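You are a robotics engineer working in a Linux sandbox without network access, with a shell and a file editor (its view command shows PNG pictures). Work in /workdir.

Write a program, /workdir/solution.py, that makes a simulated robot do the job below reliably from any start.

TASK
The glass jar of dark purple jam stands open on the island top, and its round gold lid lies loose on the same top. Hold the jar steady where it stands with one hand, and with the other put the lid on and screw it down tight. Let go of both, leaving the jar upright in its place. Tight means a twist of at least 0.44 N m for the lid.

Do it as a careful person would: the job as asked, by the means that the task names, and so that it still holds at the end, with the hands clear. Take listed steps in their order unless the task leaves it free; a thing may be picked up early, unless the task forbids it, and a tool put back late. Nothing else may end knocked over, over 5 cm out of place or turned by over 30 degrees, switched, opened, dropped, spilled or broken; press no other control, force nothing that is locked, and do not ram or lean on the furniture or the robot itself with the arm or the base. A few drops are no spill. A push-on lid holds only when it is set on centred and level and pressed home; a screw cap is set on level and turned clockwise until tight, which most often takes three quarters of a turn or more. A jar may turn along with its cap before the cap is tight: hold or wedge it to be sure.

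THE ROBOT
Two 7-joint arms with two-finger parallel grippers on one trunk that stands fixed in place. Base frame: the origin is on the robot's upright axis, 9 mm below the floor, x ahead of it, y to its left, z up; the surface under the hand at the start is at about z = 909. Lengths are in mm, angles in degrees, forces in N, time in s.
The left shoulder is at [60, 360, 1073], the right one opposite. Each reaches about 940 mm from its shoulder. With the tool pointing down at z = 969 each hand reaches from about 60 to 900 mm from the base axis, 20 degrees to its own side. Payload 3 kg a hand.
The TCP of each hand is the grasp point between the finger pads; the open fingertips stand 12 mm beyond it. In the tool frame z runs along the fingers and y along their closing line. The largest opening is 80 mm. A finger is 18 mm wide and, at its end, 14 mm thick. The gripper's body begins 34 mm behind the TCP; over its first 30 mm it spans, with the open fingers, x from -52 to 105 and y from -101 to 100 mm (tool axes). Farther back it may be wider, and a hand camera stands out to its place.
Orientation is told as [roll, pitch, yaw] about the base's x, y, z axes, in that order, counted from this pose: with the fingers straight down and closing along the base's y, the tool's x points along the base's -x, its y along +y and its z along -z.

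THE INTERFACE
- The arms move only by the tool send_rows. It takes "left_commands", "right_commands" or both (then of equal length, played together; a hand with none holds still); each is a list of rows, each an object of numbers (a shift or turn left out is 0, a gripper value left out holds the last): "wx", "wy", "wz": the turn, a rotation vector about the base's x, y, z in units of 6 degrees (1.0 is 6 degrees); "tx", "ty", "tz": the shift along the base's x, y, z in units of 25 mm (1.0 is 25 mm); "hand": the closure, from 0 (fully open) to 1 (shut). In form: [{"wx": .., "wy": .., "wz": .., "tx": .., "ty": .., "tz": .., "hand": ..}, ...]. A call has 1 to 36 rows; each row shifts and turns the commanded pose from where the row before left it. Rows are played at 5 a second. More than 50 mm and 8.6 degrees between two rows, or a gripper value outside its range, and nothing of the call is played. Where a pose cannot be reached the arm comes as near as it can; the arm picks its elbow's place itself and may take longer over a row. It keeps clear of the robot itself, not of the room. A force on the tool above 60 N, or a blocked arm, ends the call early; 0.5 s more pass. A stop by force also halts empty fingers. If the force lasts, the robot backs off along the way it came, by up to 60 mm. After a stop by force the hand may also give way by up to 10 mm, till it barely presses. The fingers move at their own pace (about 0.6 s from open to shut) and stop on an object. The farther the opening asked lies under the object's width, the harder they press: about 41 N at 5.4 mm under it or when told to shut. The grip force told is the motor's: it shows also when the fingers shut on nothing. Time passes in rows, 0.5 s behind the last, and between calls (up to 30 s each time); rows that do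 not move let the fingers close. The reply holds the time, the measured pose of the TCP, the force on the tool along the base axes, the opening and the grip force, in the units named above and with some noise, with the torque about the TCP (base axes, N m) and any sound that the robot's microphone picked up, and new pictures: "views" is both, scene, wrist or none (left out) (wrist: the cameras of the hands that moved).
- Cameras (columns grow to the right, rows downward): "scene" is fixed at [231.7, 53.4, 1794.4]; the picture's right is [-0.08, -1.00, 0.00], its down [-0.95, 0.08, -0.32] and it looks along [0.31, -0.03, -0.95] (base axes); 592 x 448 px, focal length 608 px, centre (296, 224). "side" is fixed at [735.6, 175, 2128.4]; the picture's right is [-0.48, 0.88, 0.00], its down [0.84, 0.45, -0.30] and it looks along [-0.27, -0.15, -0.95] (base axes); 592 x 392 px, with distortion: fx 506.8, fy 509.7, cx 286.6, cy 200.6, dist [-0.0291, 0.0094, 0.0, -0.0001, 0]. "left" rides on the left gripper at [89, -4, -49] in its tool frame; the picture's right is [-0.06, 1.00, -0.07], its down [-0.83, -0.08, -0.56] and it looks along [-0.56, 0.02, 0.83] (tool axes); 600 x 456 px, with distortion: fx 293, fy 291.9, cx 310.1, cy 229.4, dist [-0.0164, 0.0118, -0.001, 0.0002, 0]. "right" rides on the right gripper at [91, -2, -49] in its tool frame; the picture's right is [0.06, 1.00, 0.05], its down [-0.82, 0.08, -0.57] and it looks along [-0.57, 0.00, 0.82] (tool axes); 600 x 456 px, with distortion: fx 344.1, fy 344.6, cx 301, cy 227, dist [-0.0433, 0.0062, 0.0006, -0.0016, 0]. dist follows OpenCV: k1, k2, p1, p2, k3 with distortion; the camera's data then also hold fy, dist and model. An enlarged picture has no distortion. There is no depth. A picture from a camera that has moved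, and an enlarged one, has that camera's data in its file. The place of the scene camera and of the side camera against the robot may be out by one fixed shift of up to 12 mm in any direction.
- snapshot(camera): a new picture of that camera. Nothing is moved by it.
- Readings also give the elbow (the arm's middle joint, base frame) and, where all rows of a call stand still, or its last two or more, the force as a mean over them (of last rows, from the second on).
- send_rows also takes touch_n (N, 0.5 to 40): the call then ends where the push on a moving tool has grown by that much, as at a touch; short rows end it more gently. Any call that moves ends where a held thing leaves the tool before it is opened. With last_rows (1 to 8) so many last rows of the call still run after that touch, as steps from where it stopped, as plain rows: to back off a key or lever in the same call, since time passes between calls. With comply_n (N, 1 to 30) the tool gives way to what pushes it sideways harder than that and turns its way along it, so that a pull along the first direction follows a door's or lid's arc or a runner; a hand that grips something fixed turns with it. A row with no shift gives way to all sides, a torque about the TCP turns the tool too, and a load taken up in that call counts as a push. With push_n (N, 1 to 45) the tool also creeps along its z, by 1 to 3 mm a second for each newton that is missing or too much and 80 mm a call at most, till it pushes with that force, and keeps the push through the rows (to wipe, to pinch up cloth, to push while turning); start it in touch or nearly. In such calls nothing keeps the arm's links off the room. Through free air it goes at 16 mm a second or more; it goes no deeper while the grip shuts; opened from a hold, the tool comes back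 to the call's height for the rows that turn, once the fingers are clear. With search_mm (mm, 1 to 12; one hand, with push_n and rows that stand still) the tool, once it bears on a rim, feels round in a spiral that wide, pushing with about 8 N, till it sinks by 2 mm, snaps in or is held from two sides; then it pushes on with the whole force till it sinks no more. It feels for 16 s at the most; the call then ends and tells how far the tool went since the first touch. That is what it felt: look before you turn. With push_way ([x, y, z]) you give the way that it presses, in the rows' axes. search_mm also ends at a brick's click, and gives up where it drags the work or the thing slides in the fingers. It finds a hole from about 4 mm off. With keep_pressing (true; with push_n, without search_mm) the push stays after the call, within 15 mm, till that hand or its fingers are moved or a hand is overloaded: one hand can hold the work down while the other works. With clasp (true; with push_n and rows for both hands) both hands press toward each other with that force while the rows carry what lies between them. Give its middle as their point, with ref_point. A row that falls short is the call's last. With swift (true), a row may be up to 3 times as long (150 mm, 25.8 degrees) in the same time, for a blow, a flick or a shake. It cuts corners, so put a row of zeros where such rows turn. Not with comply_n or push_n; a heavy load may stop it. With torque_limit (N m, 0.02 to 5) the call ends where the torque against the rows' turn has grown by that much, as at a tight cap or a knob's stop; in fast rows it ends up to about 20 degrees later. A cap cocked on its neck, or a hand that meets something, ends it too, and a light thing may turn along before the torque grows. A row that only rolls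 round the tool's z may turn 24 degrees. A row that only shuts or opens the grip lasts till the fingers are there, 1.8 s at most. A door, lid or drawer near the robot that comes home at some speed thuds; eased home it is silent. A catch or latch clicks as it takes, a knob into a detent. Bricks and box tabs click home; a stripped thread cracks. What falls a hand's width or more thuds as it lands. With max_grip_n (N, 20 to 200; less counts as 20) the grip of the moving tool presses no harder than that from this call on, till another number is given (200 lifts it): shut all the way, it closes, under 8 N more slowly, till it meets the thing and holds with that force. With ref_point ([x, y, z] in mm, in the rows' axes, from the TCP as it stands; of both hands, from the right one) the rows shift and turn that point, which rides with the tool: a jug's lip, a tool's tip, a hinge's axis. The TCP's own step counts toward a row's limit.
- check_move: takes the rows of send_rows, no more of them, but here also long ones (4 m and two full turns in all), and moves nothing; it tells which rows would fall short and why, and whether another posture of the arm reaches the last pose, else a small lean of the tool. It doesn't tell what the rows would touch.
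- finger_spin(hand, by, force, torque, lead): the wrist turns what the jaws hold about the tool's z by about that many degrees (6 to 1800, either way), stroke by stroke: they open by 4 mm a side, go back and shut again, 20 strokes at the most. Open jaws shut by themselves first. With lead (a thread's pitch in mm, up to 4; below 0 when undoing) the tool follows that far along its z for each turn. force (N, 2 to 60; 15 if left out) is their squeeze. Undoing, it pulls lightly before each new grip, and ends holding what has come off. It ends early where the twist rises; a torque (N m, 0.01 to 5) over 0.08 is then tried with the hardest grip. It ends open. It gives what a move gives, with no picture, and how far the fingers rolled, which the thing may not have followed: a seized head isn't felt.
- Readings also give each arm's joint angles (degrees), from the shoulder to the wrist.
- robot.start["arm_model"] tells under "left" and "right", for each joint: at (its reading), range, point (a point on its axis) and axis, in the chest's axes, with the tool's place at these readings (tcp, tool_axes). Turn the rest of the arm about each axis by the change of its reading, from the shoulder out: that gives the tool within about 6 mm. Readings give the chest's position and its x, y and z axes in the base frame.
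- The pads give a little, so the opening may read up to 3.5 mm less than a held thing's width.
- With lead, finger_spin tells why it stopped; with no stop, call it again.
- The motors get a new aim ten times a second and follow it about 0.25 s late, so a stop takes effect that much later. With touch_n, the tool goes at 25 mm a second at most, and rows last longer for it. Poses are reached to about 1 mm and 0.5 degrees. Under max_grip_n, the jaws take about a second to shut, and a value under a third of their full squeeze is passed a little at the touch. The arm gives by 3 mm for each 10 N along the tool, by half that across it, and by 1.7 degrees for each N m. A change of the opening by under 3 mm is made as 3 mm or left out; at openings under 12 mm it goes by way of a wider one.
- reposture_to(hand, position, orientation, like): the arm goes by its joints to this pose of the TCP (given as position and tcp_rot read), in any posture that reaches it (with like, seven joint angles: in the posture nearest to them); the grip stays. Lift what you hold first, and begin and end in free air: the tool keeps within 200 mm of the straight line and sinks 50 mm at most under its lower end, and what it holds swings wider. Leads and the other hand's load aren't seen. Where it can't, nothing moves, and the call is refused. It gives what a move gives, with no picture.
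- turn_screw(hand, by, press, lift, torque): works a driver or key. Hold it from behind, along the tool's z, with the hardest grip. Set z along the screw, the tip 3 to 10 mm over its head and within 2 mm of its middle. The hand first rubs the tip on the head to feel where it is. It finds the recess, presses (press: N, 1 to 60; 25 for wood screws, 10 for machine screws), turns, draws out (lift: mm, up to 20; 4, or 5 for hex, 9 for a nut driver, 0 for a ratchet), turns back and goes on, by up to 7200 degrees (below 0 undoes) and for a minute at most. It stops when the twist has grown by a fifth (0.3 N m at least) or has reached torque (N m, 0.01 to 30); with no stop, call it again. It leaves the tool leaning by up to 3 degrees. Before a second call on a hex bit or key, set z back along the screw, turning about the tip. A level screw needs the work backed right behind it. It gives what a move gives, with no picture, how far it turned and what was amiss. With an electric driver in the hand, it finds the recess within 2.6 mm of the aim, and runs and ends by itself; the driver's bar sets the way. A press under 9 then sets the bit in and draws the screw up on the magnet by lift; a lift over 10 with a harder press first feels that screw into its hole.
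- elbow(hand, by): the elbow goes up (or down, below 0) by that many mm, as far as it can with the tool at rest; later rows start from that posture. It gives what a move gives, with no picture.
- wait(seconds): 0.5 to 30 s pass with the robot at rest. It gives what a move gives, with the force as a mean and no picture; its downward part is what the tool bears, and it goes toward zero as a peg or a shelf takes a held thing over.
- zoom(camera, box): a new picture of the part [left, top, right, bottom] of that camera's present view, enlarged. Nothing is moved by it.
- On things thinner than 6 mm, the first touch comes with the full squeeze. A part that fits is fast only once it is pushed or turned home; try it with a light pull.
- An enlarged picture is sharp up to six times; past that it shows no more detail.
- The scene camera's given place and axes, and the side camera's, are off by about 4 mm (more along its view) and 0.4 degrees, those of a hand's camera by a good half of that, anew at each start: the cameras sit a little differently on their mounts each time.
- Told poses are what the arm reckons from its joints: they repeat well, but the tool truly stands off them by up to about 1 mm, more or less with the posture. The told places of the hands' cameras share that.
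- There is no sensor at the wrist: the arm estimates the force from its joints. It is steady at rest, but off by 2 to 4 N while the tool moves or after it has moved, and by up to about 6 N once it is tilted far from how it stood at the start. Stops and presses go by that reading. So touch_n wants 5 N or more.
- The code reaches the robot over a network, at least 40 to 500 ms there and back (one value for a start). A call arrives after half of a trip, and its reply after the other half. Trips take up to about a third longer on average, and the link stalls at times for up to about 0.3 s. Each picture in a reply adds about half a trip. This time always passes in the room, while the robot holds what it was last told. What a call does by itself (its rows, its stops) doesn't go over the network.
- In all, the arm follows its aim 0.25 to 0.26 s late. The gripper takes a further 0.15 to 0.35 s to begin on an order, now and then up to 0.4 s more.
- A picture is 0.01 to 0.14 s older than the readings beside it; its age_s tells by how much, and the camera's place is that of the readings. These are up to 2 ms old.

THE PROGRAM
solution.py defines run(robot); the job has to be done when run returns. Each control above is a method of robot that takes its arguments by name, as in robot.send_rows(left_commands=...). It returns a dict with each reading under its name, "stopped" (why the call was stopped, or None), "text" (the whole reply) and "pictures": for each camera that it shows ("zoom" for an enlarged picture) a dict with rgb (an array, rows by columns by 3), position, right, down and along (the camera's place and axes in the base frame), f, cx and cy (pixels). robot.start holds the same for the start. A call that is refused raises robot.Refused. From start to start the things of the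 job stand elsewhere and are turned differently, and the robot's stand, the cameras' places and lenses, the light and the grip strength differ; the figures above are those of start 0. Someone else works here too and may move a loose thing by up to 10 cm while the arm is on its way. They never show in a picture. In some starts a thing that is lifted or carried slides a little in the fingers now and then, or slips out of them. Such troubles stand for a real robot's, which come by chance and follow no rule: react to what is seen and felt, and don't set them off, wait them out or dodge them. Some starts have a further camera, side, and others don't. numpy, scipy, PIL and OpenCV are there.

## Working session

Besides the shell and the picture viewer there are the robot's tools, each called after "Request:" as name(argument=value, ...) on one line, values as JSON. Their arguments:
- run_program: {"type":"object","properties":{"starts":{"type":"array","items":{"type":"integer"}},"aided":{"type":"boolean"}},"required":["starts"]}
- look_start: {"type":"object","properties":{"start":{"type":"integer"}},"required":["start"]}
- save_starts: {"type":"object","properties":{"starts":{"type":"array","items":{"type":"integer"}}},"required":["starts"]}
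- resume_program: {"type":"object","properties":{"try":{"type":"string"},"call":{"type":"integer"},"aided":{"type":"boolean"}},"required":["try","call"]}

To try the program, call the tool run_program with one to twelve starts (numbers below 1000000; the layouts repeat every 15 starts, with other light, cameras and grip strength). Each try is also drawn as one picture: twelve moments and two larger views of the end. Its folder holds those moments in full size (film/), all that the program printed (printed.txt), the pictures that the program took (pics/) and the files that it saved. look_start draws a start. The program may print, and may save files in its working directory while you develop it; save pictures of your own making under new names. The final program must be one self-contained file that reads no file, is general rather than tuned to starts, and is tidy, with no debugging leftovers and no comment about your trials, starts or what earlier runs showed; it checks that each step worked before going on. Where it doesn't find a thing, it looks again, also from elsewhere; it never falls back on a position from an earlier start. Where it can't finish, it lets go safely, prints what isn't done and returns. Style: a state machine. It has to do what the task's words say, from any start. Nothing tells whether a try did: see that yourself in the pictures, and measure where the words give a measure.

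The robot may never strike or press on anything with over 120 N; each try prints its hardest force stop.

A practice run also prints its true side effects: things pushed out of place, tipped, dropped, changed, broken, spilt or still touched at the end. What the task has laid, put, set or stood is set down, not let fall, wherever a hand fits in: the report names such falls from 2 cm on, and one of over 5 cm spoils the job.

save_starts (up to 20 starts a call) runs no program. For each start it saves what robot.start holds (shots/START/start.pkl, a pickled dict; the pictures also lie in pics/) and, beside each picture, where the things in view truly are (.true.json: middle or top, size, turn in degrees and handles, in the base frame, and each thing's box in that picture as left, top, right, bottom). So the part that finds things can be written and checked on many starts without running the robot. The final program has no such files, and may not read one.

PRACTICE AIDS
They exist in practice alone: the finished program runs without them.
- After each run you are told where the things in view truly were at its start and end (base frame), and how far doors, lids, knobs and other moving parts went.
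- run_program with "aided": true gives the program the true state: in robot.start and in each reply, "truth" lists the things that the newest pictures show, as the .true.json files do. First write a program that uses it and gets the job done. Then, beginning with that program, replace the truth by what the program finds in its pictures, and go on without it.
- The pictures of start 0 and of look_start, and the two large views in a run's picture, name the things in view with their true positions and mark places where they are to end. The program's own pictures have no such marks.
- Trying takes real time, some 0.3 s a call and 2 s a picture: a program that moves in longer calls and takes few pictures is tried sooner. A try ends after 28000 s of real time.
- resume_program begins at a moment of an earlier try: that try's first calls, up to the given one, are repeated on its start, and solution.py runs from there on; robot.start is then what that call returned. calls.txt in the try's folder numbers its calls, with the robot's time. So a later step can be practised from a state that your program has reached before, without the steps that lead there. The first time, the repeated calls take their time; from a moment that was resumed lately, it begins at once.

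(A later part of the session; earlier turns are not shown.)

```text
   6.8 lid_hi left lid [689.0, 247.0, 862.0] 0 -74.0 | jar [542.0, 160.0, 906.0] 100.0 0
   8.2 lid_mid left lid [689.0, 247.0, 862.0] 0 -74.0 | jar [542.0, 160.0, 906.0] 100.0 0
   9.4 lid_lo left lid [689.0, 247.0, 862.0] 0 -74.0 | jar [542.0, 160.0, 906.0] 100.0 0
  13.1   touch 12.4 left [689.0, 246.7, 867.4] [0.1, 0.0, -29.8] [0.5, 0.2, 0.5] [-0.03, 0.14, 0.09] 80.0 0.1 ['stopped in row 9 (left hand): the force on the tool changed by as much as was asked; the commanded pose now li']
  15.5   grip left [689.0, 246.5, 868.7] [0.1, 0.0, -30.3] [0.7, 0.3, -0.2] [0.09, 0.11, 0.1] 59.8 30.7 []
  15.5 lid_grip left lid [689.0, 247.0, 862.0] 0 -74.0 | jar [542.0, 160.0, 906.0] 100.0 0
  16.7   lift left [689.0, 247.5, 885.0] [0.1, 0.0, -29.8] [-0.4, -0.8, -0.7] [0.0, 0.08, 0.01] 59.6 0.0 []
  16.7 lid_lift left lid [690.0, 249.0, 862.0] 0 -75.0 | jar [542.0, 160.0, 906.0] 100.0 0
  17.3   up left [689.3, 247.6, 891.3] [0.1, -0.1, -29.8] [0.3, 0.0, -1.7] [0.01, 0.03, -0.01] 39.6 0.0 ['stopped in row 1 (left hand): the held thing left the tool; the commanded pose is now the measured one']
  17.3 lid_up left lid [690.0, 249.0, 862.0] 0 -75.0 | jar [542.0, 160.0, 906.0] 100.0 0
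  19.5   wait left [537.3, 290.1, 996.7] [0.3, -0.2, -42.9] [0.8, 0.2, -1.4] [-0.05, 0.05, 0.1] 0.0 20.8 []
  19.5 lid_wait left lid [690.0, 249.0, 862.0] 0 -75.0 | jar [542.0, 160.0, 906.0] 100.0 0
  23.4 jar_hi right lid [690.0, 249.0, 862.0] 0 -75.0 | jar [542.0, 160.0, 906.0] 100.0 0
  25.6 jar_pre right lid [690.0, 249.0, 862.0] 0 -75.0 | jar [542.0, 160.0, 906.0] 100.0 0
  27.0 jar_near right lid [690.0, 249.0, 862.0] 0 -75.0 | jar [542.0, 160.0, 906.0] 100.0 0
  28.9   at right [542.4, 149.4, 916.3] [-35.5, 89.8, -123.2] [-3.5, 3.6, 0.8] [0.11, -0.11, -0.28] 80.0 0.1 []
  30.0   hold right [542.4, 149.4, 916.4] [-35.9, 89.8, -123.6] [-3.8, 4.2, 1.5] [0.1, -0.25, -0.24] 70.0 31.0 []
  30.0 jar_held right lid [690.0, 249.0, 862.0] 0 -75.0 | jar [542.0, 160.0, 906.0] 100.0 0
  32.0   above left [541.7, 159.8, 992.4] [-0.3, 0.2, -42.8] [0.4, 1.2, -0.3] [-0.22, 0.03, -0.04] 0.0 21.5 []
  32.0 lid_above left lid [690.0, 249.0, 862.0] 0 -75.0 | jar [542.0, 160.0, 906.0] 100.0 0
  32.0 lid_above right lid [690.0, 249.0, 862.0] 0 -75.0 | jar [542.0, 160.0, 906.0] 100.0 0
LOST
  34.7 lost left lid [690.0, 249.0, 862.0] 0 -75.0 | jar [542.0, 161.0, 906.0] 100.0 0
  34.7 lost scene lid [690.0, 249.0, 862.0] 0 -75.0 | jar [542.0, 161.0, 906.0] 100.0 0

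start 10: the program ran to its end; ended at 87 s after 64 calls; force stops 0; side effects: none; picture: runs/013_start10/film.png
truly, at the start (base frame, mm): blueberry jam jar middle [586.0, 1.0, 1004.0], turned -84.0 degrees; lid middle [678.0, 203.0, 959.0], turned -58.0 degrees
truly, at the end (base frame, mm): blueberry jam jar middle [587.0, 1.0, 1004.0], turned -85.0 degrees; lid middle [587.0, 1.0, 1052.0], turned 10.0 degrees; left island drawer middle [712.0, -28.0, 789.0], slid to 0.0 (shut 0.0, open 349.0); felt pad middle [885.0, -225.0, 954.0], turned -113.0 degrees; felt pad middle [904.0, -194.0, 954.0], turned -150.0 degrees; bare wooden block middle [868.0, -307.0, 972.0], turned -78.0 degrees; felt pad backing card middle [919.0, -224.0, 952.0], turned -122.0 degrees; felt pad middle [914.0, -243.0, 954.0], turned -39.0 degrees; felt pad middle [933.0, -212.0, 954.0], turned -76.0 degrees; jewelled tray foot middle [958.0, 148.0, 989.0], turned -73.0 degrees
truly, parts that move: left island drawer slides from 0 (shut) to 349 (open) mm: 0 at the start, 0 to 0 on the way, 0 at the end
 []
  34.5 lid_above left lid [586.0, 0.0, 1085.0] 0 -79.0 | jar [586.0, 1.0, 1004.0] -84.0 0
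  34.5 lid_above right lid [586.0, 0.0, 1085.0] 0 -79.0 | jar [586.0, 1.0, 1004.0] -84.0 0
  39.9   on 5.5 left [585.7, 1.7, 1061.5] [0.0, -0.1, -55.3] [2.1, 1.2, 0.1] [0.01, 0.32, -0.03] 60.1 46.4 ['stopped in row 17 (left hand): the force on the tool changed by as much as was asked; the commanded pose now l']
  39.9 seated left lid [586.0, 1.0, 1055.0] 0 -78.0 | jar [586.0, 1.0, 1004.0] -84.0 0
  39.9 seated right lid [586.0, 1.0, 1055.0] 0 -78.0 | jar [586.0, 1.0, 1004.0] -84.0 0
  43.8   turn left [586.2, 1.7, 1060.8] [0.0, -0.1, -145.2] [2.8, 1.7, 5.1] [0.07, 0.42, 0.03] 60.1 46.5 []
  53.7   turn left [586.0, 1.1, 1056.2] [-0.2, -0.1, -145.5] [1.7, -1.1, 6.3] [0.39, 0.5, -0.14] 60.8 47.1 []
  64.2   turn left [586.2, 1.1, 1055.7] [0.3, 0.1, -145.5] [0.0, 1.2, 4.3] [-0.04, 0.25, 0.35] 60.1 47.4 []
  71.2   turn left [586.4, 1.4, 1054.5] [-0.1, -0.1, -58.9] [-0.3, 0.4, 0.1] [0.1, 0.07, -0.11] 60.6 45.8 ['stopped in row 2 (left hand): the torque grew by the amount asked; the commanded pose is now the measured one']
  73.0   tight left [586.5, 1.2, 1054.5] [-0.1, -0.1, -60.2] [0.3, -0.1, -0.3] [0.05, 0.08, 0.05] 60.3 45.4 []
  73.0         right [584.6, -9.9, 1014.6] [-171.7, 89.7, 86.2] [5.3, 1.3, 1.8] [-0.49, 0.35, 0.36] 69.7 47.2 []
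  74.8   tight left [586.9, 1.0, 1054.8] [-0.2, -0.1, -62.4] [0.3, 0.1, -0.5] [0.07, 0.0, -0.03] 60.3 45.5 []
  74.8         right [584.6, -10.1, 1014.7] [-168.0, 89.7, 90.0] [4.6, 2.4, 3.3] [-0.35, 0.18, 0.43] 69.7 46.8 []
  76.6   tight left [587.1, 1.0, 1054.8] [-0.3, -0.1, -63.5] [0.7, 0.0, -0.5] [-0.02, 0.1, 0.32] 60.3 45.0 []
  76.6         right [584.6, -10.1, 1014.7] [-169.4, 89.7, 87.8] [5.0, 1.6, 1.6] [-0.37, 0.28, -0.02] 69.7 47.2 []
  78.4   tight left [587.1, 1.1, 1054.7] [-0.3, 0.0, -65.3] [0.9, 1.2, 0.2] [0.03, 0.13, 0.43] 60.3 44.3 []
  78.4         right [584.7, -10.2, 1014.7] [-167.6, 89.7, 89.3] [5.2, 1.1, 1.7] [-0.35, 0.23, -0.22] 69.7 46.9 []
  80.2   tight left [587.1, 1.2, 1054.7] [-0.3, 0.0, -67.5] [1.5, -1.5, 0.5] [0.27, 0.22, 0.51] 59.8 42.5 []
  80.2         right [584.7, -10.1, 1014.7] [-169.0, 89.6, 88.1] [4.8, 2.0, 3.3] [-0.64, 0.24, -0.16] 69.7 47.2 []
  80.2 tight right lid [587.0, 1.0, 1052.0] 0 9.0 | jar [587.0, 1.0, 1004.0] -86.0 0
  83.0 end left lid [587.0, 1.0, 1052.0] 0 10.0 | jar [587.0, 1.0, 1004.0] -85.0 0
  86.5 end right lid [587.0, 1.0, 1052.0] 0 10.0 | jar [587.0, 1.0, 1004.0] -85.0 0

start 13: the program ran to its end; ended at 62 s after 38 calls; force stops 0; side effects: none; picture: runs/013_start13/film.png
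truly, at the start (base frame, mm): blueberry jam jar middle [649.0, -149.0, 898.0], turned 95.0 degrees; lid middle [614.0, 98.0, 857.0], turned -85.0 degrees
truly, at the end (base frame, mm): blueberry jam jar middle [649.0, -149.0, 898.0], turned 95.0 degrees; lid middle [632.0, 36.0, 857.0], turned -92.0 degrees; jewelled tray foot middle [921.0, 51.0, 883.0], turned -81.0 degrees; felt pad middle [754.0, -252.0, 852.0], turned -142.0 degrees; left island drawer middle [679.0, -73.0, 704.0], slid to 0.0 (shut 0.0, open 313.0); felt pad middle [741.0, -282.0, 852.0], turned -105.0 degrees; felt pad middle [783.0, -265.0, 852.0], turned -68.0 degrees; felt pad backing card middle [771.0, -277.0, 850.0], turned -114.0 degrees; felt pad middle [770.0, -294.0, 852.0], turned -31.0 degrees; felt pad middle [976.0, -28.0, 866.0], turned 144.0 degrees; bare wooden block middle [799.0, -346.0, 868.0], turned -75.0 degrees
truly, parts that move: left island drawer slides from 0 (shut) to 313 (open) mm: 0 at the start, 0 to 0 on the way, 0 at the end
ar [649.0, -149.0, 898.0] 95.0 0
  11.3 lid_hi right lid [614.0, 98.0, 857.0] 0 -85.0 | jar [649.0, -149.0, 898.0] 95.0 0
  14.1 lid_mid right lid [614.0, 98.0, 857.0] 0 -85.0 | jar [649.0, -149.0, 898.0] 95.0 0
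  16.5 lid_lo right lid [614.0, 98.0, 857.0] 0 -85.0 | jar [649.0, -149.0, 898.0] 95.0 0
  21.5   touch 12.8 right [613.9, 98.5, 862.8] [0.0, 0.1, 59.8] [-1.0, 1.3, 1.2] [-0.22, -0.19, 0.12] 80.1 0.2 ['stopped in row 8 (right hand): the force on the tool changed by as much as was asked; the commanded pose now l']
  24.9   grip right [613.7, 98.4, 863.6] [0.0, 0.1, 60.3] [-1.9, 1.2, 1.0] [-0.17, -0.3, 0.0] 55.6 42.1 []
  24.9 lid_grip right lid [614.0, 98.0, 857.0] 0 -86.0 | jar [649.0, -149.0, 898.0] 95.0 0
  27.2   lift right [614.2, 97.4, 880.5] [0.0, 0.1, 59.8] [-1.4, 1.1, -0.4] [-0.1, -0.07, 0.01] 55.6 42.0 []
  27.2 lid_lift right lid [615.0, 97.0, 874.0] 0 -86.0 | jar [649.0, -149.0, 898.0] 95.0 0
  30.1   up right [615.0, 97.0, 986.0] [-0.1, -0.1, 59.8] [-0.3, 0.9, -1.7] [-0.16, -0.09, -0.06] 55.6 41.6 []
  30.1 lid_up right lid [616.0, 97.0, 979.0] 0 -86.0 | jar [649.0, -149.0, 898.0] 95.0 0
  33.2   wait right [625.4, 7.1, 986.0] [-0.1, -0.3, 78.7] [-1.8, 0.5, 0.3] [-0.05, -0.2, 0.08] 0.0 32.0 ['heard: thud', 'stopped in row 4 (right hand): the held thing left the tool; the commanded pose is now the measured one']
  33.2 lid_wait right lid [632.0, 36.0, 857.0] 0 -92.0 | jar [649.0, -149.0, 898.0] 95.0 0
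  38.4 jar_hi left lid [632.0, 36.0, 857.0] 0 -92.0 | jar [649.0, -149.0, 898.0] 95.0 0
  40.4 jar_pre left lid [632.0, 36.0, 857.0] 0 -92.0 | jar [649.0, -149.0, 898.0] 95.0 0
  42.4 jar_near left lid [632.0, 36.0, 857.0] 0 -92.0 | jar [649.0, -149.0, 898.0] 95.0 0
  44.4   at left [627.7, 23.0, 1056.4] [-40.2, 86.2, 46.6] [-16.0, 30.1, 16.0] [-0.34, 1.07, -1.69] 80.1 0.7 []
  50.4   hold left [634.6, 25.1, 1055.2] [-47.5, 84.9, 41.3] [2.4, 26.6, 11.1] [-0.12, 0.19, -0.95] 34.1 41.9 []
  50.4 jar_held left lid [632.0, 36.0, 857.0] 0 -92.0 | jar [649.0, -149.0, 898.0] 95.0 0
  53.8   above right [645.6, -136.4, 988.2] [-0.3, 2.0, 138.1] [-2.1, 1.1, 0.5] [-0.13, -0.19, 0.0] 0.0 32.1 []
  53.8 lid_above right lid [632.0, 36.0, 857.0] 0 -92.0 | jar [649.0, -149.0, 898.0] 95.0 0
  53.8 lid_above left lid [632.0, 36.0, 857.0] 0 -92.0 | jar [649.0, -149.0, 898.0] 95.0 0
LOST
  60.0 lost right lid [632.0, 36.0, 857.0] 0 -92.0 | jar [649.0, -149.0, 898.0] 95.0 0
  60.0 lost scene lid [632.0, 36.0, 857.0] 0 -92.0 | jar [649.0, -149.0, 898.0] 95.0 0

start 14: the program ran to its end; ended at 92 s after 63 calls; force stops 0; side effects: none; picture: runs/013_start14/film.png
truly, at the start (base frame, mm): blueberry jam jar middle [546.0, -67.0, 951.0], turned 27.0 degrees; felt pad middle [724.0, -328.0, 901.0], turned -123.0 degrees; felt pad middle [721.0, -362.0, 901.0], turned -86.0 degrees; lid middle [674.0, 99.0, 906.0], turned -88.0 degrees; felt pad middle [757.0, -330.0, 901.0], turned -49.0 degrees; felt pad backing card middle [750.0, -347.0, 900.0], turned -95.0 degrees; felt pad middle [754.0, -364.0, 901.0], turned -12.0 degrees; bare wooden block middle [759.0, -422.0, 918.0], turned -132.0 degrees; bare wooden block middle [744.0, -542.0, 918.0],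 turned -116.0 degrees; gold wooden block middle [900.0, -432.0, 918.0], turned -15.0 degrees
truly, at the end (base frame, mm): blueberry jam jar middle [547.0, -67.0, 951.0], turned 26.0 degrees; lid middle [547.0, -67.0, 998.0], turned -13.0 degrees; left island drawer middle [678.0, -117.0, 744.0], slid to 0.0 (shut 0.0, open 331.0); felt pad middle [724.0, -328.0, 901.0], turned -123.0 degrees; felt pad middle [721.0, -362.0, 901.0], turned -86.0 degrees; felt pad middle [757.0, -330.0, 901.0], turned -49.0 degrees; felt pad backing card middle [750.0, -347.0, 900.0], turned -95.0 degrees; felt pad middle [754.0, -364.0, 901.0], turned -12.0 degrees; bare wooden block middle [759.0, -422.0, 918.0], turned -132.0 degrees; jewelled tray foot middle [936.0, 10.0, 934.0], turned -82.0 degrees
truly, parts that move: left island drawer slides from 0 (shut) to 331 (open) mm: 0 at the start, 0 to 0 on the way, 0 at the end
d right lid [578.0, 59.0, 1036.0] 1 -102.0 | jar [546.0, -67.0, 951.0] 27.0 0
  38.9   above left [546.1, -67.0, 1037.1] [0.1, -0.3, -59.3] [0.3, -0.4, 0.0] [0.13, -0.01, -0.02] 60.0 35.6 []
  38.9 lid_above left lid [546.0, -67.0, 1031.0] 0 -103.0 | jar [546.0, -67.0, 951.0] 27.0 0
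  38.9 lid_above right lid [546.0, -67.0, 1031.0] 0 -103.0 | jar [546.0, -67.0, 951.0] 27.0 0
  44.9   on 5.5 left [545.8, -67.2, 1007.5] [-0.1, 0.2, -58.8] [0.1, 0.2, 0.9] [0.08, -0.08, -0.04] 60.0 35.4 ['stopped in row 17 (left hand): the force on the tool changed by as much as was asked; the commanded pose now l']
  44.9 seated left lid [546.0, -67.0, 1001.0] 0 -102.0 | jar [546.0, -67.0, 951.0] 27.0 0
  44.9 seated right lid [546.0, -67.0, 1001.0] 0 -102.0 | jar [546.0, -67.0, 951.0] 27.0 0
  49.1   turn left [545.9, -67.0, 1006.8] [0.3, 0.1, -148.8] [0.6, -1.3, 5.3] [0.2, 0.13, -0.1] 60.0 35.9 []
  59.2   turn left [546.2, -67.6, 1002.7] [0.0, 0.2, -148.9] [0.7, -1.4, 6.1] [0.24, 0.24, 0.09] 59.7 36.0 []
  69.4   turn left [546.1, -67.4, 1001.6] [0.1, -0.1, -148.7] [-0.8, 0.1, 6.2] [0.29, 0.04, -0.11] 60.0 35.4 []
  77.0   turn left [546.9, -67.5, 1001.0] [0.0, -0.2, -61.3] [-0.3, -0.2, 0.2] [-0.07, 0.03, -0.12] 59.3 35.0 ['stopped in row 2 (left hand): the torque grew by the amount asked; the commanded pose is now the measured one']
  78.9   tight left [546.7, -67.6, 1001.0] [0.0, -0.2, -63.0] [0.0, -0.4, -0.3] [0.19, -0.02, 0.1] 59.3 34.5 []
  78.9         right [544.6, -77.4, 960.7] [165.8, 89.6, 60.3] [0.1, -0.3, 3.5] [0.01, 0.37, -0.13] 69.5 35.9 []
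  80.8   tight left [546.5, -67.3, 1001.0] [0.1, -0.2, -64.2] [0.0, 0.3, -0.7] [-0.03, -0.11, 0.39] 59.3 34.8 []
  80.8         right [544.3, -77.1, 960.7] [167.2, 89.7, 60.8] [-2.1, 1.4, 3.1] [0.27, 0.33, -0.67] 69.5 35.5 []
  82.8   tight left [546.9, -67.5, 1001.0] [0.3, 0.0, -65.4] [-0.2, -1.6, -1.0] [0.26, -0.39, 1.0] 59.3 35.4 []
  82.8         right [544.3, -77.2, 960.8] [-160.6, 89.7, 92.1] [-1.4, 1.3, 4.3] [-0.19, 0.4, -1.38] 69.5 36.1 []
  84.7   tight left [546.7, -67.4, 1000.9] [0.2, 0.0, -66.6] [1.0, -3.1, -0.4] [0.15, -0.21, 1.33] 59.3 35.2 []
  84.7         right [544.0, -77.1, 960.7] [175.0, 89.7, 67.0] [-2.2, 2.2, 3.8] [0.04, 0.34, -1.68] 69.5 36.1 []
  84.7 tight right lid [547.0, -67.0, 998.0] 0 -16.0 | jar [547.0, -67.0, 951.0] 23.0 0
  88.0 end left lid [547.0, -67.0, 998.0] 0 -13.0 | jar [547.0, -67.0, 951.0] 26.0 0
  92.0 end right lid [547.0, -67.0, 998.0] 0 -13.0 | jar [547.0, -67.0, 951.0] 26.0 0

start 15: the program ran to its end; ended at 94 s after 62 calls; force stops 0; side effects: none; picture: runs/013_start15/film.png
truly, at the start (base frame, mm): blueberry jam jar middle [493.0, -34.0, 963.0], turned 61.0 degrees; lid middle [643.0, 129.0, 917.0], turned -34.0 degrees; felt pad middle [750.0, -286.0, 911.0], turned -76.0 degrees; felt pad middle [775.0, -263.0, 911.0], turned -2.0 degrees; felt pad middle [773.0, -311.0, 911.0], turned -39.0 degrees; felt pad backing card middle [782.0, -280.0, 910.0], turned -48.0 degrees; felt pad middle [797.0, -288.0, 911.0], turned 35.0 degrees; bare wooden block middle [826.0, -422.0, 928.0], turned -39.0 degrees; bare wooden block middle [744.0, -514.0, 928.0], turned -90.0 degrees
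truly, at the end (base frame, mm): blueberry jam jar middle [493.0, -34.0, 963.0], turned 62.0 degrees; lid middle [493.0, -34.0, 1013.0], turned 42.0 degrees; left island drawer middle [633.0, -63.0, 755.0], slid to 0.0 (shut 0.0, open 329.0); felt pad middle [750.0, -286.0, 911.0], turned -76.0 degrees; felt pad middle [775.0, -263.0, 911.0], turned -2.0 degrees; felt pad backing card middle [782.0, -280.0, 910.0], turned -48.0 degrees; felt pad middle [773.0, -311.0, 911.0], turned -39.0 degrees; felt pad middle [797.0, -288.0, 911.0], turned 35.0 degrees; jewelled tray foot middle [884.0, 73.0, 944.0], turned -80.0 degrees
truly, parts that move: left island drawer slides from 0 (shut) to 329 (open) mm: 0 at the start, 0 to 0 on the way, 0 at the end
 34.6   at right [491.6, -44.8, 974.7] [149.0, 89.7, 51.1] [1.1, 1.1, 1.2] [-0.38, 0.25, 0.2] 80.0 0.1 []
  36.4   hold right [491.5, -44.8, 974.5] [141.0, 89.7, 43.0] [0.2, 1.3, 1.5] [-0.36, 0.23, 0.11] 73.0 58.2 []
  36.4 jar_held right lid [512.0, 94.0, 1050.0] 0 -48.0 | jar [493.0, -34.0, 963.0] 61.0 0
  39.1   above left [492.6, -34.6, 1052.1] [0.0, 0.0, -53.2] [-0.4, 1.5, -0.2] [0.08, 0.04, 0.07] 62.3 57.3 []
  39.1 lid_above left lid [493.0, -35.0, 1046.0] 0 -48.0 | jar [493.0, -34.0, 963.0] 61.0 0
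  39.1 lid_above right lid [493.0, -35.0, 1046.0] 0 -48.0 | jar [493.0, -34.0, 963.0] 61.0 0
  45.7   on 5.7 left [493.0, -33.5, 1022.7] [-0.1, 0.1, -52.7] [-0.6, 0.6, 0.9] [-0.05, 0.02, -0.1] 62.3 58.3 ['stopped in row 19 (left hand): the force on the tool changed by as much as was asked; the commanded pose now l']
  45.7 seated left lid [493.0, -34.0, 1016.0] 0 -47.0 | jar [493.0, -34.0, 963.0] 61.0 0
  45.7 seated right lid [493.0, -34.0, 1016.0] 0 -47.0 | jar [493.0, -34.0, 963.0] 61.0 0
  52.1   turn left [493.4, -33.9, 1021.6] [0.0, 0.0, -143.0] [-1.6, 1.2, 6.6] [0.39, 0.11, 0.06] 62.3 57.9 []
  62.5   turn left [493.6, -33.6, 1017.3] [0.2, 0.1, -143.0] [-1.8, 2.7, 6.3] [-0.02, 0.13, 0.15] 62.7 57.5 []
  73.5   turn left [493.3, -33.6, 1016.4] [-0.2, -0.1, -142.4] [-1.6, -1.8, 7.1] [0.12, 0.04, 0.35] 62.3 57.4 []
  81.0   turn left [492.7, -33.6, 1017.2] [-0.1, 0.4, -54.9] [-1.9, 0.7, 1.1] [0.13, -0.18, 0.08] 62.3 57.2 ['stopped in row 2 (left hand): the torque grew by the amount asked; the commanded pose is now the measured one']
  82.9   tight left [493.0, -33.6, 1017.2] [0.0, 0.3, -56.1] [0.7, -1.3, 0.8] [-0.12, -0.13, 0.6] 62.3 57.7 []
  82.9         right [491.2, -44.9, 974.4] [155.4, 89.6, 55.7] [-3.1, 1.9, 4.8] [-0.32, 0.15, -0.22] 72.8 56.9 []
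  84.8   tight left [493.4, -33.8, 1017.2] [0.0, 0.2, -57.2] [-0.2, 0.8, 0.1] [-0.26, -0.09, 0.94] 62.1 57.3 []
  84.8         right [491.4, -45.1, 974.4] [157.8, 89.5, 57.2] [-0.4, 3.2, 1.2] [0.28, 0.28, -0.86] 72.8 56.9 []
  86.7   tight left [493.5, -33.7, 1017.2] [0.0, 0.2, -58.3] [-0.2, -0.9, 0.0] [-0.09, -0.01, 1.57] 62.1 57.1 []
  86.7         right [491.3, -44.9, 974.4] [165.6, 89.5, 64.1] [-2.6, 3.9, 2.7] [-0.03, 0.15, -1.24] 72.8 56.4 []
  86.7 tight right lid [494.0, -34.0, 1013.0] 0 39.0 | jar [494.0, -34.0, 963.0] 59.0 0
  89.8 end left lid [493.0, -34.0, 1013.0] 0 42.0 | jar [493.0, -34.0, 963.0] 62.0 0
  94.0 end right lid [493.0, -34.0, 1013.0] 0 42.0 | jar [493.0, -34.0, 963.0] 62.0 0

start 16: the program ran to its end; ended at 88 s after 62 calls; force stops 0; side effects: none; picture: runs/013_start16/film.png
truly, at the start (base frame, mm): blueberry jam jar middle [588.0, -295.0, 934.0], turned -60.0 degrees; lid middle [577.0, 167.0, 892.0], turned -123.0 degrees; bare wooden block middle [794.0, -351.0, 904.0], turned -73.0 degrees; felt pad middle [785.0, -223.0, 887.0], turned -79.0 degrees; felt pad middle [806.0, -250.0, 887.0], turned -42.0 degrees; bare wooden block middle [831.0, -413.0, 904.0], turned -92.0 degrees; felt pad backing card middle [816.0, -220.0, 886.0], turned -51.0 degrees; felt pad middle [810.0, -203.0, 887.0], turned -5.0 degrees; felt pad middle [831.0, -229.0, 887.0], turned 32.0 degrees; rhinestone strip middle [779.0, -553.0, 887.0], turned -40.0 degrees; rhinestone strip middle [786.0, -543.0, 887.0], turned -40.0 degrees; rhinestone strip middle [771.0, -562.0, 887.0], turned -40.0 degrees; rhinestone strip middle [794.0, -534.0, 887.0], turned -40.0 degrees; gem backing card middle [792.0, -536.0, 886.0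], turned -40.0 degrees; rhinestone strip middle [802.0, -525.0, 887.0], turned -40.0 degrees; gold wooden block middle [910.0, -307.0, 904.0], turned -105.0 degrees
truly, at the end (base frame, mm): blueberry jam jar middle [586.0, -294.0, 934.0], turned -61.0 degrees; lid middle [586.0, -294.0, 980.0], turned 29.0 degrees; felt pad middle [785.0, -223.0, 887.0], turned -79.0 degrees; felt pad middle [810.0, -203.0, 887.0], turned -5.0 degrees; felt pad backing card middle [816.0, -220.0, 886.0], turned -51.0 degrees; bare wooden block middle [794.0, -351.0, 904.0], turned -73.0 degrees; left island drawer middle [662.0, -49.0, 733.0], slid to 0.0 (shut 0.0, open 326.0); bare wooden block middle [831.0, -413.0, 904.0], turned -92.0 degrees; gold wooden block middle [910.0, -307.0, 904.0], turned -105.0 degrees; rhinestone strip middle [802.0, -525.0, 887.0], turned -40.0 degrees; rhinestone strip middle [794.0, -534.0, 887.0], turned -40.0 degrees; gem backing card middle [792.0, -536.0, 886.0], turned -40.0 degrees; rhinestone strip middle [786.0, -543.0, 887.0], turned -40.0 degrees; rhinestone strip middle [779.0, -553.0, 887.0], turned -40.0 degrees; rhinestone strip middle [771.0, -562.0, 887.0], turned -40.0 degrees; small mirror tile middle [863.0, -531.0, 886.0], turned -86.0 degrees
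truly, parts that move: left island drawer slides from 0 (shut) to 326 (open) mm: 0 at the start, 0 to 0 on the way, 0 at the end
43.0] [-34.6, 89.7, 49.4] [2.4, 3.1, -1.6] [-0.05, 0.56, -0.25] 80.1 0.0 []
  37.5   hold left [588.5, -283.9, 943.7] [-125.0, 89.8, -41.0] [2.8, 2.3, -0.2] [-0.16, 0.33, -0.41] 66.8 49.1 []
  37.5 jar_held left lid [574.0, -423.0, 1016.0] 0 -59.0 | jar [587.0, -295.0, 934.0] -60.0 0
  39.6   above right [587.3, -294.5, 1018.0] [-0.2, -0.3, 129.0] [0.4, 1.0, 0.2] [-0.05, 0.01, -0.09] 56.7 48.9 []
  39.6 lid_above right lid [587.0, -294.0, 1010.0] 1 -59.0 | jar [587.0, -295.0, 934.0] -60.0 0
  39.6 lid_above left lid [587.0, -294.0, 1010.0] 1 -59.0 | jar [587.0, -295.0, 934.0] -60.0 0
  45.1   on 6.5 right [587.1, -294.9, 989.5] [0.1, 0.1, 128.9] [0.5, 0.9, 2.3] [-0.07, 0.05, -0.07] 56.7 48.8 ['stopped in row 16 (right hand): the force on the tool changed by as much as was asked; the commanded pose now ']
  45.1 seated right lid [587.0, -295.0, 982.0] 0 -59.0 | jar [587.0, -295.0, 934.0] -60.0 0
  45.1 seated left lid [587.0, -295.0, 982.0] 0 -59.0 | jar [587.0, -295.0, 934.0] -60.0 0
  49.0   turn right [587.1, -294.9, 988.6] [0.1, 0.0, 39.0] [1.8, 0.0, 5.4] [0.09, 0.36, 0.01] 56.7 48.8 []
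  58.9   turn right [587.0, -294.7, 985.1] [0.4, -0.2, 38.9] [-1.1, -0.9, 8.3] [0.18, 0.43, -0.02] 56.7 48.7 []
  68.8   turn right [586.8, -295.1, 984.0] [-0.2, 0.1, 39.0] [-0.6, 1.5, 5.9] [-0.2, 0.22, 0.25] 56.7 48.9 []
  76.1   turn right [586.4, -294.6, 984.2] [0.0, 0.0, 126.6] [2.0, -1.6, -0.4] [0.05, 0.14, 0.01] 56.7 48.7 ['stopped in row 2 (right hand): the torque grew by the amount asked; the commanded pose is now the measured one']
  77.9   tight right [586.9, -294.7, 984.2] [0.1, -0.1, 124.8] [1.6, -1.1, 1.7] [0.08, 0.19, 0.27] 56.7 49.3 []
  77.9         left [588.0, -283.0, 943.6] [-145.3, 89.7, -63.1] [1.2, 2.4, -1.8] [-0.05, 0.29, -0.33] 66.8 48.8 []
  79.7   tight right [586.6, -294.5, 984.1] [0.1, -0.1, 123.9] [1.6, 1.4, 1.4] [-0.13, 0.19, 0.58] 56.7 49.0 []
  79.7         left [587.9, -282.8, 943.6] [-151.3, 89.7, -69.9] [1.0, 1.4, -0.8] [-0.19, 0.02, -0.67] 66.8 48.6 []
  81.5   tight right [586.0, -294.3, 984.1] [0.2, -0.1, 122.7] [1.4, -1.5, 1.7] [0.18, 0.17, 1.31] 56.7 49.1 []
  81.5         left [587.6, -282.6, 943.6] [-146.3, 89.7, -65.9] [2.7, 1.9, -1.7] [-0.28, 0.64, -1.45] 66.8 49.0 []
  81.5 tight left lid [585.0, -293.0, 980.0] 0 27.0 | jar [585.0, -293.0, 934.0] -63.0 0
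  84.3 end right lid [586.0, -294.0, 980.0] 0 29.0 | jar [586.0, -294.0, 934.0] -61.0 0
  87.8 end left lid [586.0, -294.0, 980.0] 0 29.0 | jar [586.0, -294.0, 934.0] -61.0 0

start 17: the program ran to its end; ended at 89 s after 64 calls; force stops 0; side effects: none; picture: runs/013_start17/film.png
truly, at the start (base frame, mm): blueberry jam jar middle [755.0, -102.0, 944.0], turned -129.0 degrees; lid middle [584.0, 142.0, 903.0], turned -82.0 degrees; jewelled tray foot middle [906.0, 175.0, 931.0], turned -72.0 degrees
truly, at the end (base frame, mm): blueberry jam jar middle [754.0, -102.0, 944.0], turned -129.0 degrees; lid middle [754.0, -102.0, 988.0], turned 84.0 degrees; felt pad middle [820.0, -174.0, 898.0], turned -83.0 degrees; felt pad middle [847.0, -155.0, 898.0], turned -9.0 degrees; felt pad backing card middle [852.0, -172.0, 897.0], turned -55.0 degrees; felt pad middle [840.0, -201.0, 898.0], turned -46.0 degrees; felt pad middle [866.0, -183.0, 898.0], turned 28.0 degrees; bare wooden block middle [831.0, -286.0, 915.0], turned -92.0 degrees; jewelled tray foot middle [906.0, 175.0, 931.0], turned -72.0 degrees; felt pad middle [976.0, 103.0, 913.0], turned 154.0 degrees; felt pad middle [946.0, 186.0, 913.0], turned 117.0 degrees; jewelled tray foot middle [1033.0, -144.0, 931.0], turned -70.0 degrees; small mirror tile middle [920.0, -321.0, 900.0], turned -98.0 degrees; small mirror tile middle [920.0, -321.0, 897.0], turned -95.0 degrees; small mirror tile middle [921.0, -322.0, 898.0], turned -91.0 degrees; felt pad middle [1042.0, -44.0, 913.0], turned -169.0 degrees
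truly, parts that move: left island drawer slides from 0 (shut) to 324 (open) mm: 0 at the start, 0 to 0 on the way, 0 at the end
 0 -5.0 | jar [755.0, -102.0, 944.0] -129.0 0
  37.8 lid_above left lid [754.0, -102.0, 1018.0] 0 -5.0 | jar [755.0, -102.0, 945.0] -129.0 0
  43.0   on 7.6 right [755.5, -101.3, 998.6] [0.0, -0.2, 146.2] [0.3, -1.1, 1.1] [-0.03, 0.14, 0.06] 54.5 56.4 ['stopped in row 17 (right hand): the force on the tool changed by as much as was asked; the commanded pose now ']
  43.0 seated right lid [755.0, -102.0, 991.0] 0 -6.0 | jar [755.0, -102.0, 944.0] -129.0 0
  43.0 seated left lid [755.0, -102.0, 991.0] 0 -6.0 | jar [755.0, -102.0, 944.0] -129.0 0
  46.8   turn right [754.9, -101.7, 997.8] [-0.1, -0.3, 56.2] [1.0, -1.2, 2.2] [0.15, 0.29, 0.11] 54.5 56.6 []
  56.3   turn right [754.8, -101.8, 996.3] [0.3, 0.0, 56.5] [-2.4, -0.3, 5.5] [0.06, 0.33, 0.04] 55.1 58.7 []
  66.1   turn right [754.6, -101.6, 992.9] [0.0, -0.1, 57.1] [-3.5, -3.5, 3.9] [0.38, 0.26, 0.37] 54.5 58.7 []
  73.2   turn right [754.6, -101.3, 993.2] [-0.1, 0.0, 142.7] [0.3, -0.5, 3.2] [0.25, 0.27, -0.12] 54.8 57.2 ['stopped in row 2 (right hand): the torque grew by the amount asked; the commanded pose is now the measured one']
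  75.0   tight right [754.5, -101.3, 993.2] [-0.2, 0.0, 141.9] [0.0, -1.5, 2.1] [0.2, 0.27, 0.15] 54.8 57.1 []
  75.0         left [752.1, -90.8, 955.1] [30.7, 90.0, 130.8] [0.3, -1.4, -0.4] [0.02, 0.24, -0.04] 64.1 58.5 []
  76.8   tight right [754.4, -101.1, 993.2] [-0.1, 0.2, 139.9] [0.5, -2.7, 0.5] [0.3, 0.26, 0.19] 54.8 56.8 []
  76.8         left [752.0, -90.6, 955.1] [80.6, 90.0, -179.4] [-0.5, -0.6, -0.4] [-0.14, 0.18, -0.02] 64.1 58.6 []
  78.5   tight right [754.1, -101.3, 993.0] [-0.1, 0.2, 138.0] [1.6, -2.0, 1.8] [0.12, 0.47, 0.63] 54.8 57.1 []
  78.5         left [751.9, -90.7, 955.1] [22.6, 90.0, 122.1] [-1.2, -0.3, -0.2] [-0.16, 0.21, -0.25] 64.1 58.9 []
  80.3   tight right [754.6, -101.6, 992.9] [0.1, 0.2, 136.2] [-0.1, -2.7, 0.8] [0.09, 0.2, 0.59] 54.5 55.8 []
  80.3         left [751.9, -90.6, 955.1] [25.3, 90.0, 124.7] [-0.9, -1.3, 0.1] [-0.13, 0.2, -0.28] 64.1 58.1 []
  82.1   tight right [754.2, -101.6, 992.9] [0.1, 0.1, 135.0] [0.3, -1.4, 0.3] [-0.05, 0.12, 0.96] 54.5 55.4 []
  82.1         left [751.6, -90.5, 955.2] [30.6, 90.0, 129.4] [-0.8, -1.3, 0.4] [0.04, 0.14, -0.74] 64.1 58.6 []
  82.1 tight left lid [754.0, -101.0, 988.0] 0 82.0 | jar [754.0, -101.0, 944.0] -131.0 0
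  84.7 end right lid [754.0, -102.0, 988.0] 0 84.0 | jar [754.0, -102.0, 944.0] -129.0 0
  88.8 end left lid [754.0, -102.0, 988.0] 0 84.0 | jar [754.0, -102.0, 944.0] -129.0 0
```

```bash
cd /workdir && cat > tmp/d1.py <<'E'
import pickle,glob,numpy as np
for f in sorted(glob.glob('runs/*/P.pkl')):
    P=pickle.load(open(f,'rb'))
    g=[p for p in P if p['tag']=='lid_lo'][0]; j=[p for p in P if p['tag']=='jar_near'][0]
    s=f"{f[5:-6]:12s} lidmove {np.subtract(g['lid']['centre'],P[0]['lid']['centre'])} jarmove {np.subtract(j['jar']['centre'],P[0]['jar']['centre'])}"
    cap=[p for p in P if p['tag']=='lid_up'][0]['cam']
    for t in ('lid_grip','lid_up','lid_above'):
        p=[p for p in P if p['tag']==t and p['cam']==cap][-1]
        s+=' | %s t%d'%(np.round(p['pose'][1].T@(p['lid']['centre']-p['pose'][0]),0),p['lid']['tilt'])
    print(s)
E
python tmp/d1.py
```

```text
Traceback (most recent call last):
  File "/workdir/tmp/d1.py", line 4, in <module>
    g=[p for p in P if p['tag']=='lid_lo'][0]; j=[p for p in P if p['tag']=='jar_near'][0]
                       ~^^^^^^^
TypeError: string indices must be integers, not 'str'
```

```bash
cd /workdir && sed -i "s#glob.glob('runs/\*/P.pkl')#glob.glob('runs/007*/P.pkl')+glob.glob('runs/013*/P.pkl')#" tmp/d1.py && python tmp/d1.py
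```

```text
007_start0   lidmove [0. 0. 0.] jarmove [0. 0. 0.] | [-0. -0.  7.] t0 | [-0. -0.  8.] t1 | [ 0. -1.  7.] t0
007_start1   lidmove [0. 0. 0.] jarmove [0. 0. 0.] | [ 1. -0.  6.] t0 | [ 1. -0.  6.] t1 | [ 2. -0.  6.] t0
007_start11  lidmove [0. 0. 0.] jarmove [0. 0. 0.] | [ 1. -1.  7.] t0 | [ 1. -1.  6.] t0 | [ 2. -0.  7.] t0
007_start12  lidmove [0. 0. 0.] jarmove [0. 0. 0.] | [ 0. -1.  7.] t0 | [-0. -1.  7.] t0 | [2. 0. 6.] t0
007_start7   lidmove [0. 0. 0.] jarmove [0. 0. 0.] | [ 1. -0.  7.] t0 | [ 0. -0.  7.] t0 | [1. 1. 6.] t0
007_start8   lidmove [0. 0. 0.] jarmove [0. 0. 0.] | [-1.  1.  6.] t0 | [-1.  1.  6.] t0 | [-0. -0. 10.] t0
013_start10  lidmove [0. 0. 0.] jarmove [0. 0. 0.] | [-1.  0.  7.] t0 | [-0. -0.  6.] t0 | [-0. -0.  7.] t0
013_start13  lidmove [0. 0. 0.] jarmove [0. 0. 0.] | [ 0. -0.  7.] t0 | [-0. -1.  7.] t0 | [-130. -119.  127.] t0
013_start14  lidmove [0. 0. 0.] jarmove [0. 0. 0.] | [-0.  0.  6.] t0 | [0. 0. 6.] t0 | [ 0. -0.  6.] t0
013_start15  lidmove [0. 0. 0.] jarmove [0. 0. 0.] | [-0.  0.  6.] t0 | [-1. -0.  6.] t0 | [-1.  0.  6.] t0
013_start16  lidmove [0. 0. 0.] jarmove [0. 0. 0.] | [0. 0. 7.] t0 | [-0.  0.  7.] t0 | [-1. -0.  8.] t1
013_start17  lidmove [0. 0. 0.] jarmove [0. 0. 0.] | [-0. -0.  8.] t0 | [-0. -1.  8.] t1 | [0. 0. 8.] t0
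013_start2   lidmove [0. 0. 0.] jarmove [0. 0. 0.] | [-1.  1.  7.] t0 | [-1.  0.  8.] t0 | [-1.  0.  8.] t0
013_start3   lidmove [0. 0. 0.] jarmove [0. 0. 0.] | [-0.  0.  7.] t0 | [0. 1. 7.] t1 | [-0.  0.  6.] t0
013_start4   lidmove [0. 0. 0.] jarmove [0. 0. 0.] | [0. 0. 6.] t0 | [ 1. -0.  6.] t1 | [-0.  1. 11.] t1
013_start5   lidmove [0. 0. 0.] jarmove [0. 0. 0.] | [0. 0. 6.] t0 | [-0. -1.  6.] t1 | [-0.  0.  7.] t1
013_start6   lidmove [0. 0. 0.] jarmove [0. 0. 0.] | [-1.  0.  7.] t0 | [-1. -1.  7.] t0 | [-2.  0.  7.] t0
013_start9   lidmove [0. 0. 0.] jarmove [0. 0. 0.] | [0. 0. 7.] t0 | [ 0.  2. 29.] t0 | [-49. 167. 129.] t0
```

```bash
cd /workdir && cat > dev/v.py <<'E'
import numpy as np,cv2,pickle,glob
from scipy.spatial.transform import Rotation as Rot
R0=np.diag([-1.,1,-1])
def rpy2R(a): return Rot.from_euler('xyz',a,degrees=True).as_matrix()@R0
class View:
    def __init__(s,p,shift=0):
        s.rgb=p['rgb']; s.axes=np.array([p['right'],p['down'],p['along']],float); s.pos=np.array(p['position'],float)+shift
        s.f=np.array([p['f'],p.get('fy') or p['f']]); s.c=np.array([p['cx'],p['cy']]); s.dist=p.get('dist') if p.get('dist') is not None else [0]*5
        s.log=np.log(cv2.GaussianBlur(s.rgb.astype(np.float32),(0,0),.7)+10)
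    def project(s,P):
        q=(P-s.pos)@s.axes.T; z=np.maximum(q[...,2],1e-3); x=np.clip(q[...,0]/z,-2,2); y=np.clip(q[...,1]/z,-2,2); r2=np.minimum(x*x+y*y,3)
        k1,k2,p1,p2,k3=s.dist; g=1+r2*(k1+r2*(k2+r2*k3))
        return np.stack([x*g+2*p1*x*y+p2*(r2+2*x*x),y*g+p1*(r2+2*y*y)+2*p2*x*y],-1)*s.f+s.c-PIX
PIX=0.5
def sample(im,uv):
    f=uv.reshape(-1,2).astype(np.float32); n=len(f); pad=-n%1024
    f=np.vstack([f,np.zeros((pad,2),np.float32)]).reshape(-1,1024,2)
    o=cv2.remap(im,f,None,cv2.INTER_LINEAR,borderMode=cv2.BORDER_CONSTANT,borderValue=(np.nan,)*4)
    return o.reshape(-1,*im.shape[2:])[:n].reshape(uv.shape[:-1]+im.shape[2:])
def runs(): return sorted(glob.glob('/workdir/runs/007*/P.pkl')+glob.glob('/workdir/runs/013*/P.pkl'))
E
cat > tmp/f2.py <<'E'
import sys;sys.path.insert(0,'dev')
from v import *
from scipy.optimize import least_squares
P=pickle.load(open('runs/007_start1/P.pkl','rb')); p=[p for p in P if p['tag']=='lid_lo'][0]
print({k:v for k,v in p.items() if k not in('rgb','jar','lid')})
V=View(p); t,R=p['pose']
L=[(357,184),(300,314),(310,316),(364,402),(440,401),(453,188),(313,186),(247,315),(232,315)]
Rr=[(1281,190),(1358,330),(1346,331),(1282,420),(1199,416),(1177,191),(1334,193),(1416,330),(1432,331)]
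uv=(np.array([L,Rr])+.5)/2.5-.5+[0,240]
def res(x):
    X=x[1:].reshape(-1,3); Q=np.array([X*[1,-1,1],X])+[0,x[0],0]
    return (V.project(Q@R.T+t)-uv).ravel()
r=least_squares(res,np.r_[0,np.tile([9,45,0],9)]); print(r.x[0],np.round(r.x[1:].reshape(-1,3),1),np.abs(r.fun).max())
E
python tmp/f2.py
```

```text
{'position': array([543. ,  89.1, 968.8]), 'right': array([-0.8852,  0.4637, -0.0394]), 'down': array([0.3449, 0.7106, 0.6133]), 'along': array([ 0.3123,  0.5293, -0.7888]), 'f': 354.9, 'cx': 297.2, 'cy': 220.7, 'fy': 355.0, 'dist': array([-0.0131, -0.0016,  0.0008, -0.0005,  0.    ]), 'model': 'radial', 'age_s': 0.038, 'tag': 'lid_lo', 'cam': 'right', 'pose': (array([577.1, 166.9, 920.6]), array([[-0.4257767 , -0.90482673, -0.0016722 ],
       [-0.90482154,  0.42576567,  0.00464466],
       [-0.00349065,  0.00349063, -0.99998782]])), 'w': 79.9}
3.8904809479563967 [[-448.8  338.   360.7]
 [-289.8  237.1  164.7]
 [-299.3  237.7  169.4]
 [-406.9  249.1  179.9]
 [-381.3  195.5  169.5]
 [-388.3  233.9  312.5]
 [-362.2  312.1  292.3]
 [-328.1  288.9  186. ]
 [-350.5  312.5  198.4]] 0.8055661628996518
```

```bash
cd /workdir && cat > tmp/f2.py <<'E'
import sys;sys.path.insert(0,'dev')
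from v import *
from scipy.optimize import least_squares
np.set_printoptions(suppress=True,linewidth=150)
P=pickle.load(open('runs/007_start1/P.pkl','rb')); p=[p for p in P if p['tag']=='lid_lo'][0]
V=View(p); t,R=p['pose']
L=[(357,184),(300,314),(310,316),(364,402),(440,401),(453,188),(313,186),(247,315),(232,315),(120,403)]
Rr=[(1281,190),(1358,330),(1346,331),(1282,420),(1199,416),(1177,191),(1334,193),(1416,330),(1432,331),(1545,425)]
xs=np.array([9,9,10,-9,-9,9,9,9,10,10.])
uv=(np.array([L,Rr])+.5)/2.5-.5+[0,240]
def res(x):
    X=np.c_[xs,x[1:].reshape(-1,2)]; Q=np.array([X*[1,-1,1],X])+[0,x[0],0]
    return (V.project(Q@R.T+t)-uv).ravel()
r=least_squares(res,np.r_[0,np.tile([45,0],10)]); X=np.c_[xs,r.x[1:].reshape(-1,2)]; print(r.x[0],np.round(X,1),np.abs(r.fun).max())
SEG=np.array([X[[a,b]] for a,b in[(0,1),(2,3),(3,4),(5,0),(6,7),(8,9)]])
def climb(f,x,span,n=5,rounds=6):
    x=np.array(x,float);span=np.array(span,float)
    for k in range(rounds):
        m=n if k==0 else 5
        g=np.stack(np.meshgrid(*[np.linspace(-1,1,m)]*len(x),indexing='ij'),-1).reshape(-1,len(x))*span+x
        s=f(g); x=g[np.argmax(s)]; span=span*(3/(m-1) if k==0 else .6)
    return x,s.max()
def resp(V,t,R,seg,d):
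    u=np.linspace(.15,.85,8)[:,None]
    S=np.concatenate([seg,seg*[1,-1,1]]); Q=S[:,:1]*(1-u)+S[:,1:]*u
    uv=V.project((Q-d[:,None,None])@R.T+t); e=uv[...,-1:,:]-uv[...,:1,:]; n=e[...,::-1]*[1,-1]/np.linalg.norm(e,axis=-1,keepdims=True)
    g=np.nan_to_num(sample(V.sq,uv+n)-sample(V.sq,uv-n)).mean(-2)
    return np.sqrt(np.linalg.norm(g,axis=-1)+.1)
D=[]
for s in range(40):
    o=pickle.load(open(f'shots/{s}/start.pkl','rb'))
    for h in('left','right'):
        V=View(o['pictures'][h]); V.sq=np.sqrt(cv2.GaussianBlur(V.rgb.astype(np.float32),(0,0),1)); D.append([V,np.array(o[h+'_position']),rpy2R(o[h+'_tcp_rot']),None])
for it in range(4):
    sc=[]
    for d in D:
        d[3],s=climb(lambda g:resp(*d[:3],SEG,g).mean(-1),*(([0,0,0],[9,9,9],19) if it==0 else (d[3],[1,1,1],5))); sc.append(s)
    A=np.array([d[3] for d in D]); m=A.mean(0); print('mean',m,'sd',A.std(0),'max',np.abs(A-m).max(0),'score',np.percentile(sc,[0,10,50,100]))
    SEG-=m
    for d in D: d[3]=d[3]-m
    for i in range(len(SEG)):
        e=SEG[i,1]-SEG[i,0]; n=np.cross(e,SEG[i].mean(0)-[89,0,-51]); n[0]=0; n/=np.linalg.norm(n)
        def f(g): 
            segs=SEG[i]+g[:,:,None]*n
            return sum(resp(*d[:3],segs,d[3][None])[0].reshape(2,-1).sum(0) for d in D)
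        g,_=climb(f,[0,0],[.8,.8],9,3); SEG[i]+=g[:,None]*n
print(np.round(SEG,2).tolist()); print(np.round(A[:12],1))
pickle.dump((SEG,A),open('tmp/seg.pkl','wb'))
E
time python tmp/f2.py
```

```text
-1.1320493515703407 [[  9.   48.    9.6]
 [  9.   48.   -5.4]
 [ 10.   46.3  -6.1]
 [ -9.   47.5  -5. ]
 [ -9.   39.3  -4.7]
 [  9.   37.5   9.3]
 [  9.   52.9   9.3]
 [  9.   53.   -5.5]
 [ 10.   53.7  -6.1]
 [ 10.   58.8 -14.2]] 3.902216912091191
mean [-0.86475  0.12595  1.29848] sd [1.79540907 1.53124662 2.42377546] max [4.69195 3.66885 5.59352] score [0.95530778 1.58133289 1.9516924  2.31085443]
mean [ 0.0084825  0.127965  -0.01251  ] sd [1.79264317 1.53917463 2.41716987] max [4.6834675 3.663285  5.57363  ] score [0.97299403 1.58993572 1.9592135  2.31769538]
mean [-0.0122175  0.123705  -0.0029025] sd [1.79298841 1.54142777 2.4172573 ] max [4.695685  3.66198   5.5765325] score [0.97697377 1.58397374 1.96317548 2.31957936]
mean [ 0.008955   0.1179225 -0.0127575] sd [1.79215239 1.53904928 2.41451473] max [4.68673   3.7150575 5.54069  ] score [0.98154622 1.57821447 1.96207857 2.32186842]
[[[9.86, 48.0, 8.32], [9.86, 48.05, -6.67]], [[10.86, 46.01, -7.6], [-8.14, 47.27, -6.5]], [[-8.14, 47.02, -6.14], [-8.14, 38.85, -5.93]], [[9.86, 36.96, 7.97], [9.86, 47.48, 8.18]], [[9.86, 52.95, 7.98], [9.86, 52.96, -6.75]], [[10.86, 53.41, -7.22], [10.86, 58.71, -15.15]]]
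[[-0.5 -2.2  0.6]
 [-0.7 -2.4  3.7]
 [ 1.9  1.4 -3.6]
 [ 0.6  0.9 -0.9]
 [ 2.4 -3.5  0.9]
 [ 2.   0.4  1.3]
 [-2.3  1.2  3.2]
 [ 0.3  0.9 -1.4]
 [ 1.5  0.6 -2.2]
 [-2.3  0.1  1.8]
 [ 0.6  1.  -0.6]
 [-0.1  1.6  1.8]]
real	0m9.763s
user	0m9.384s
sys	0m0.911s
```

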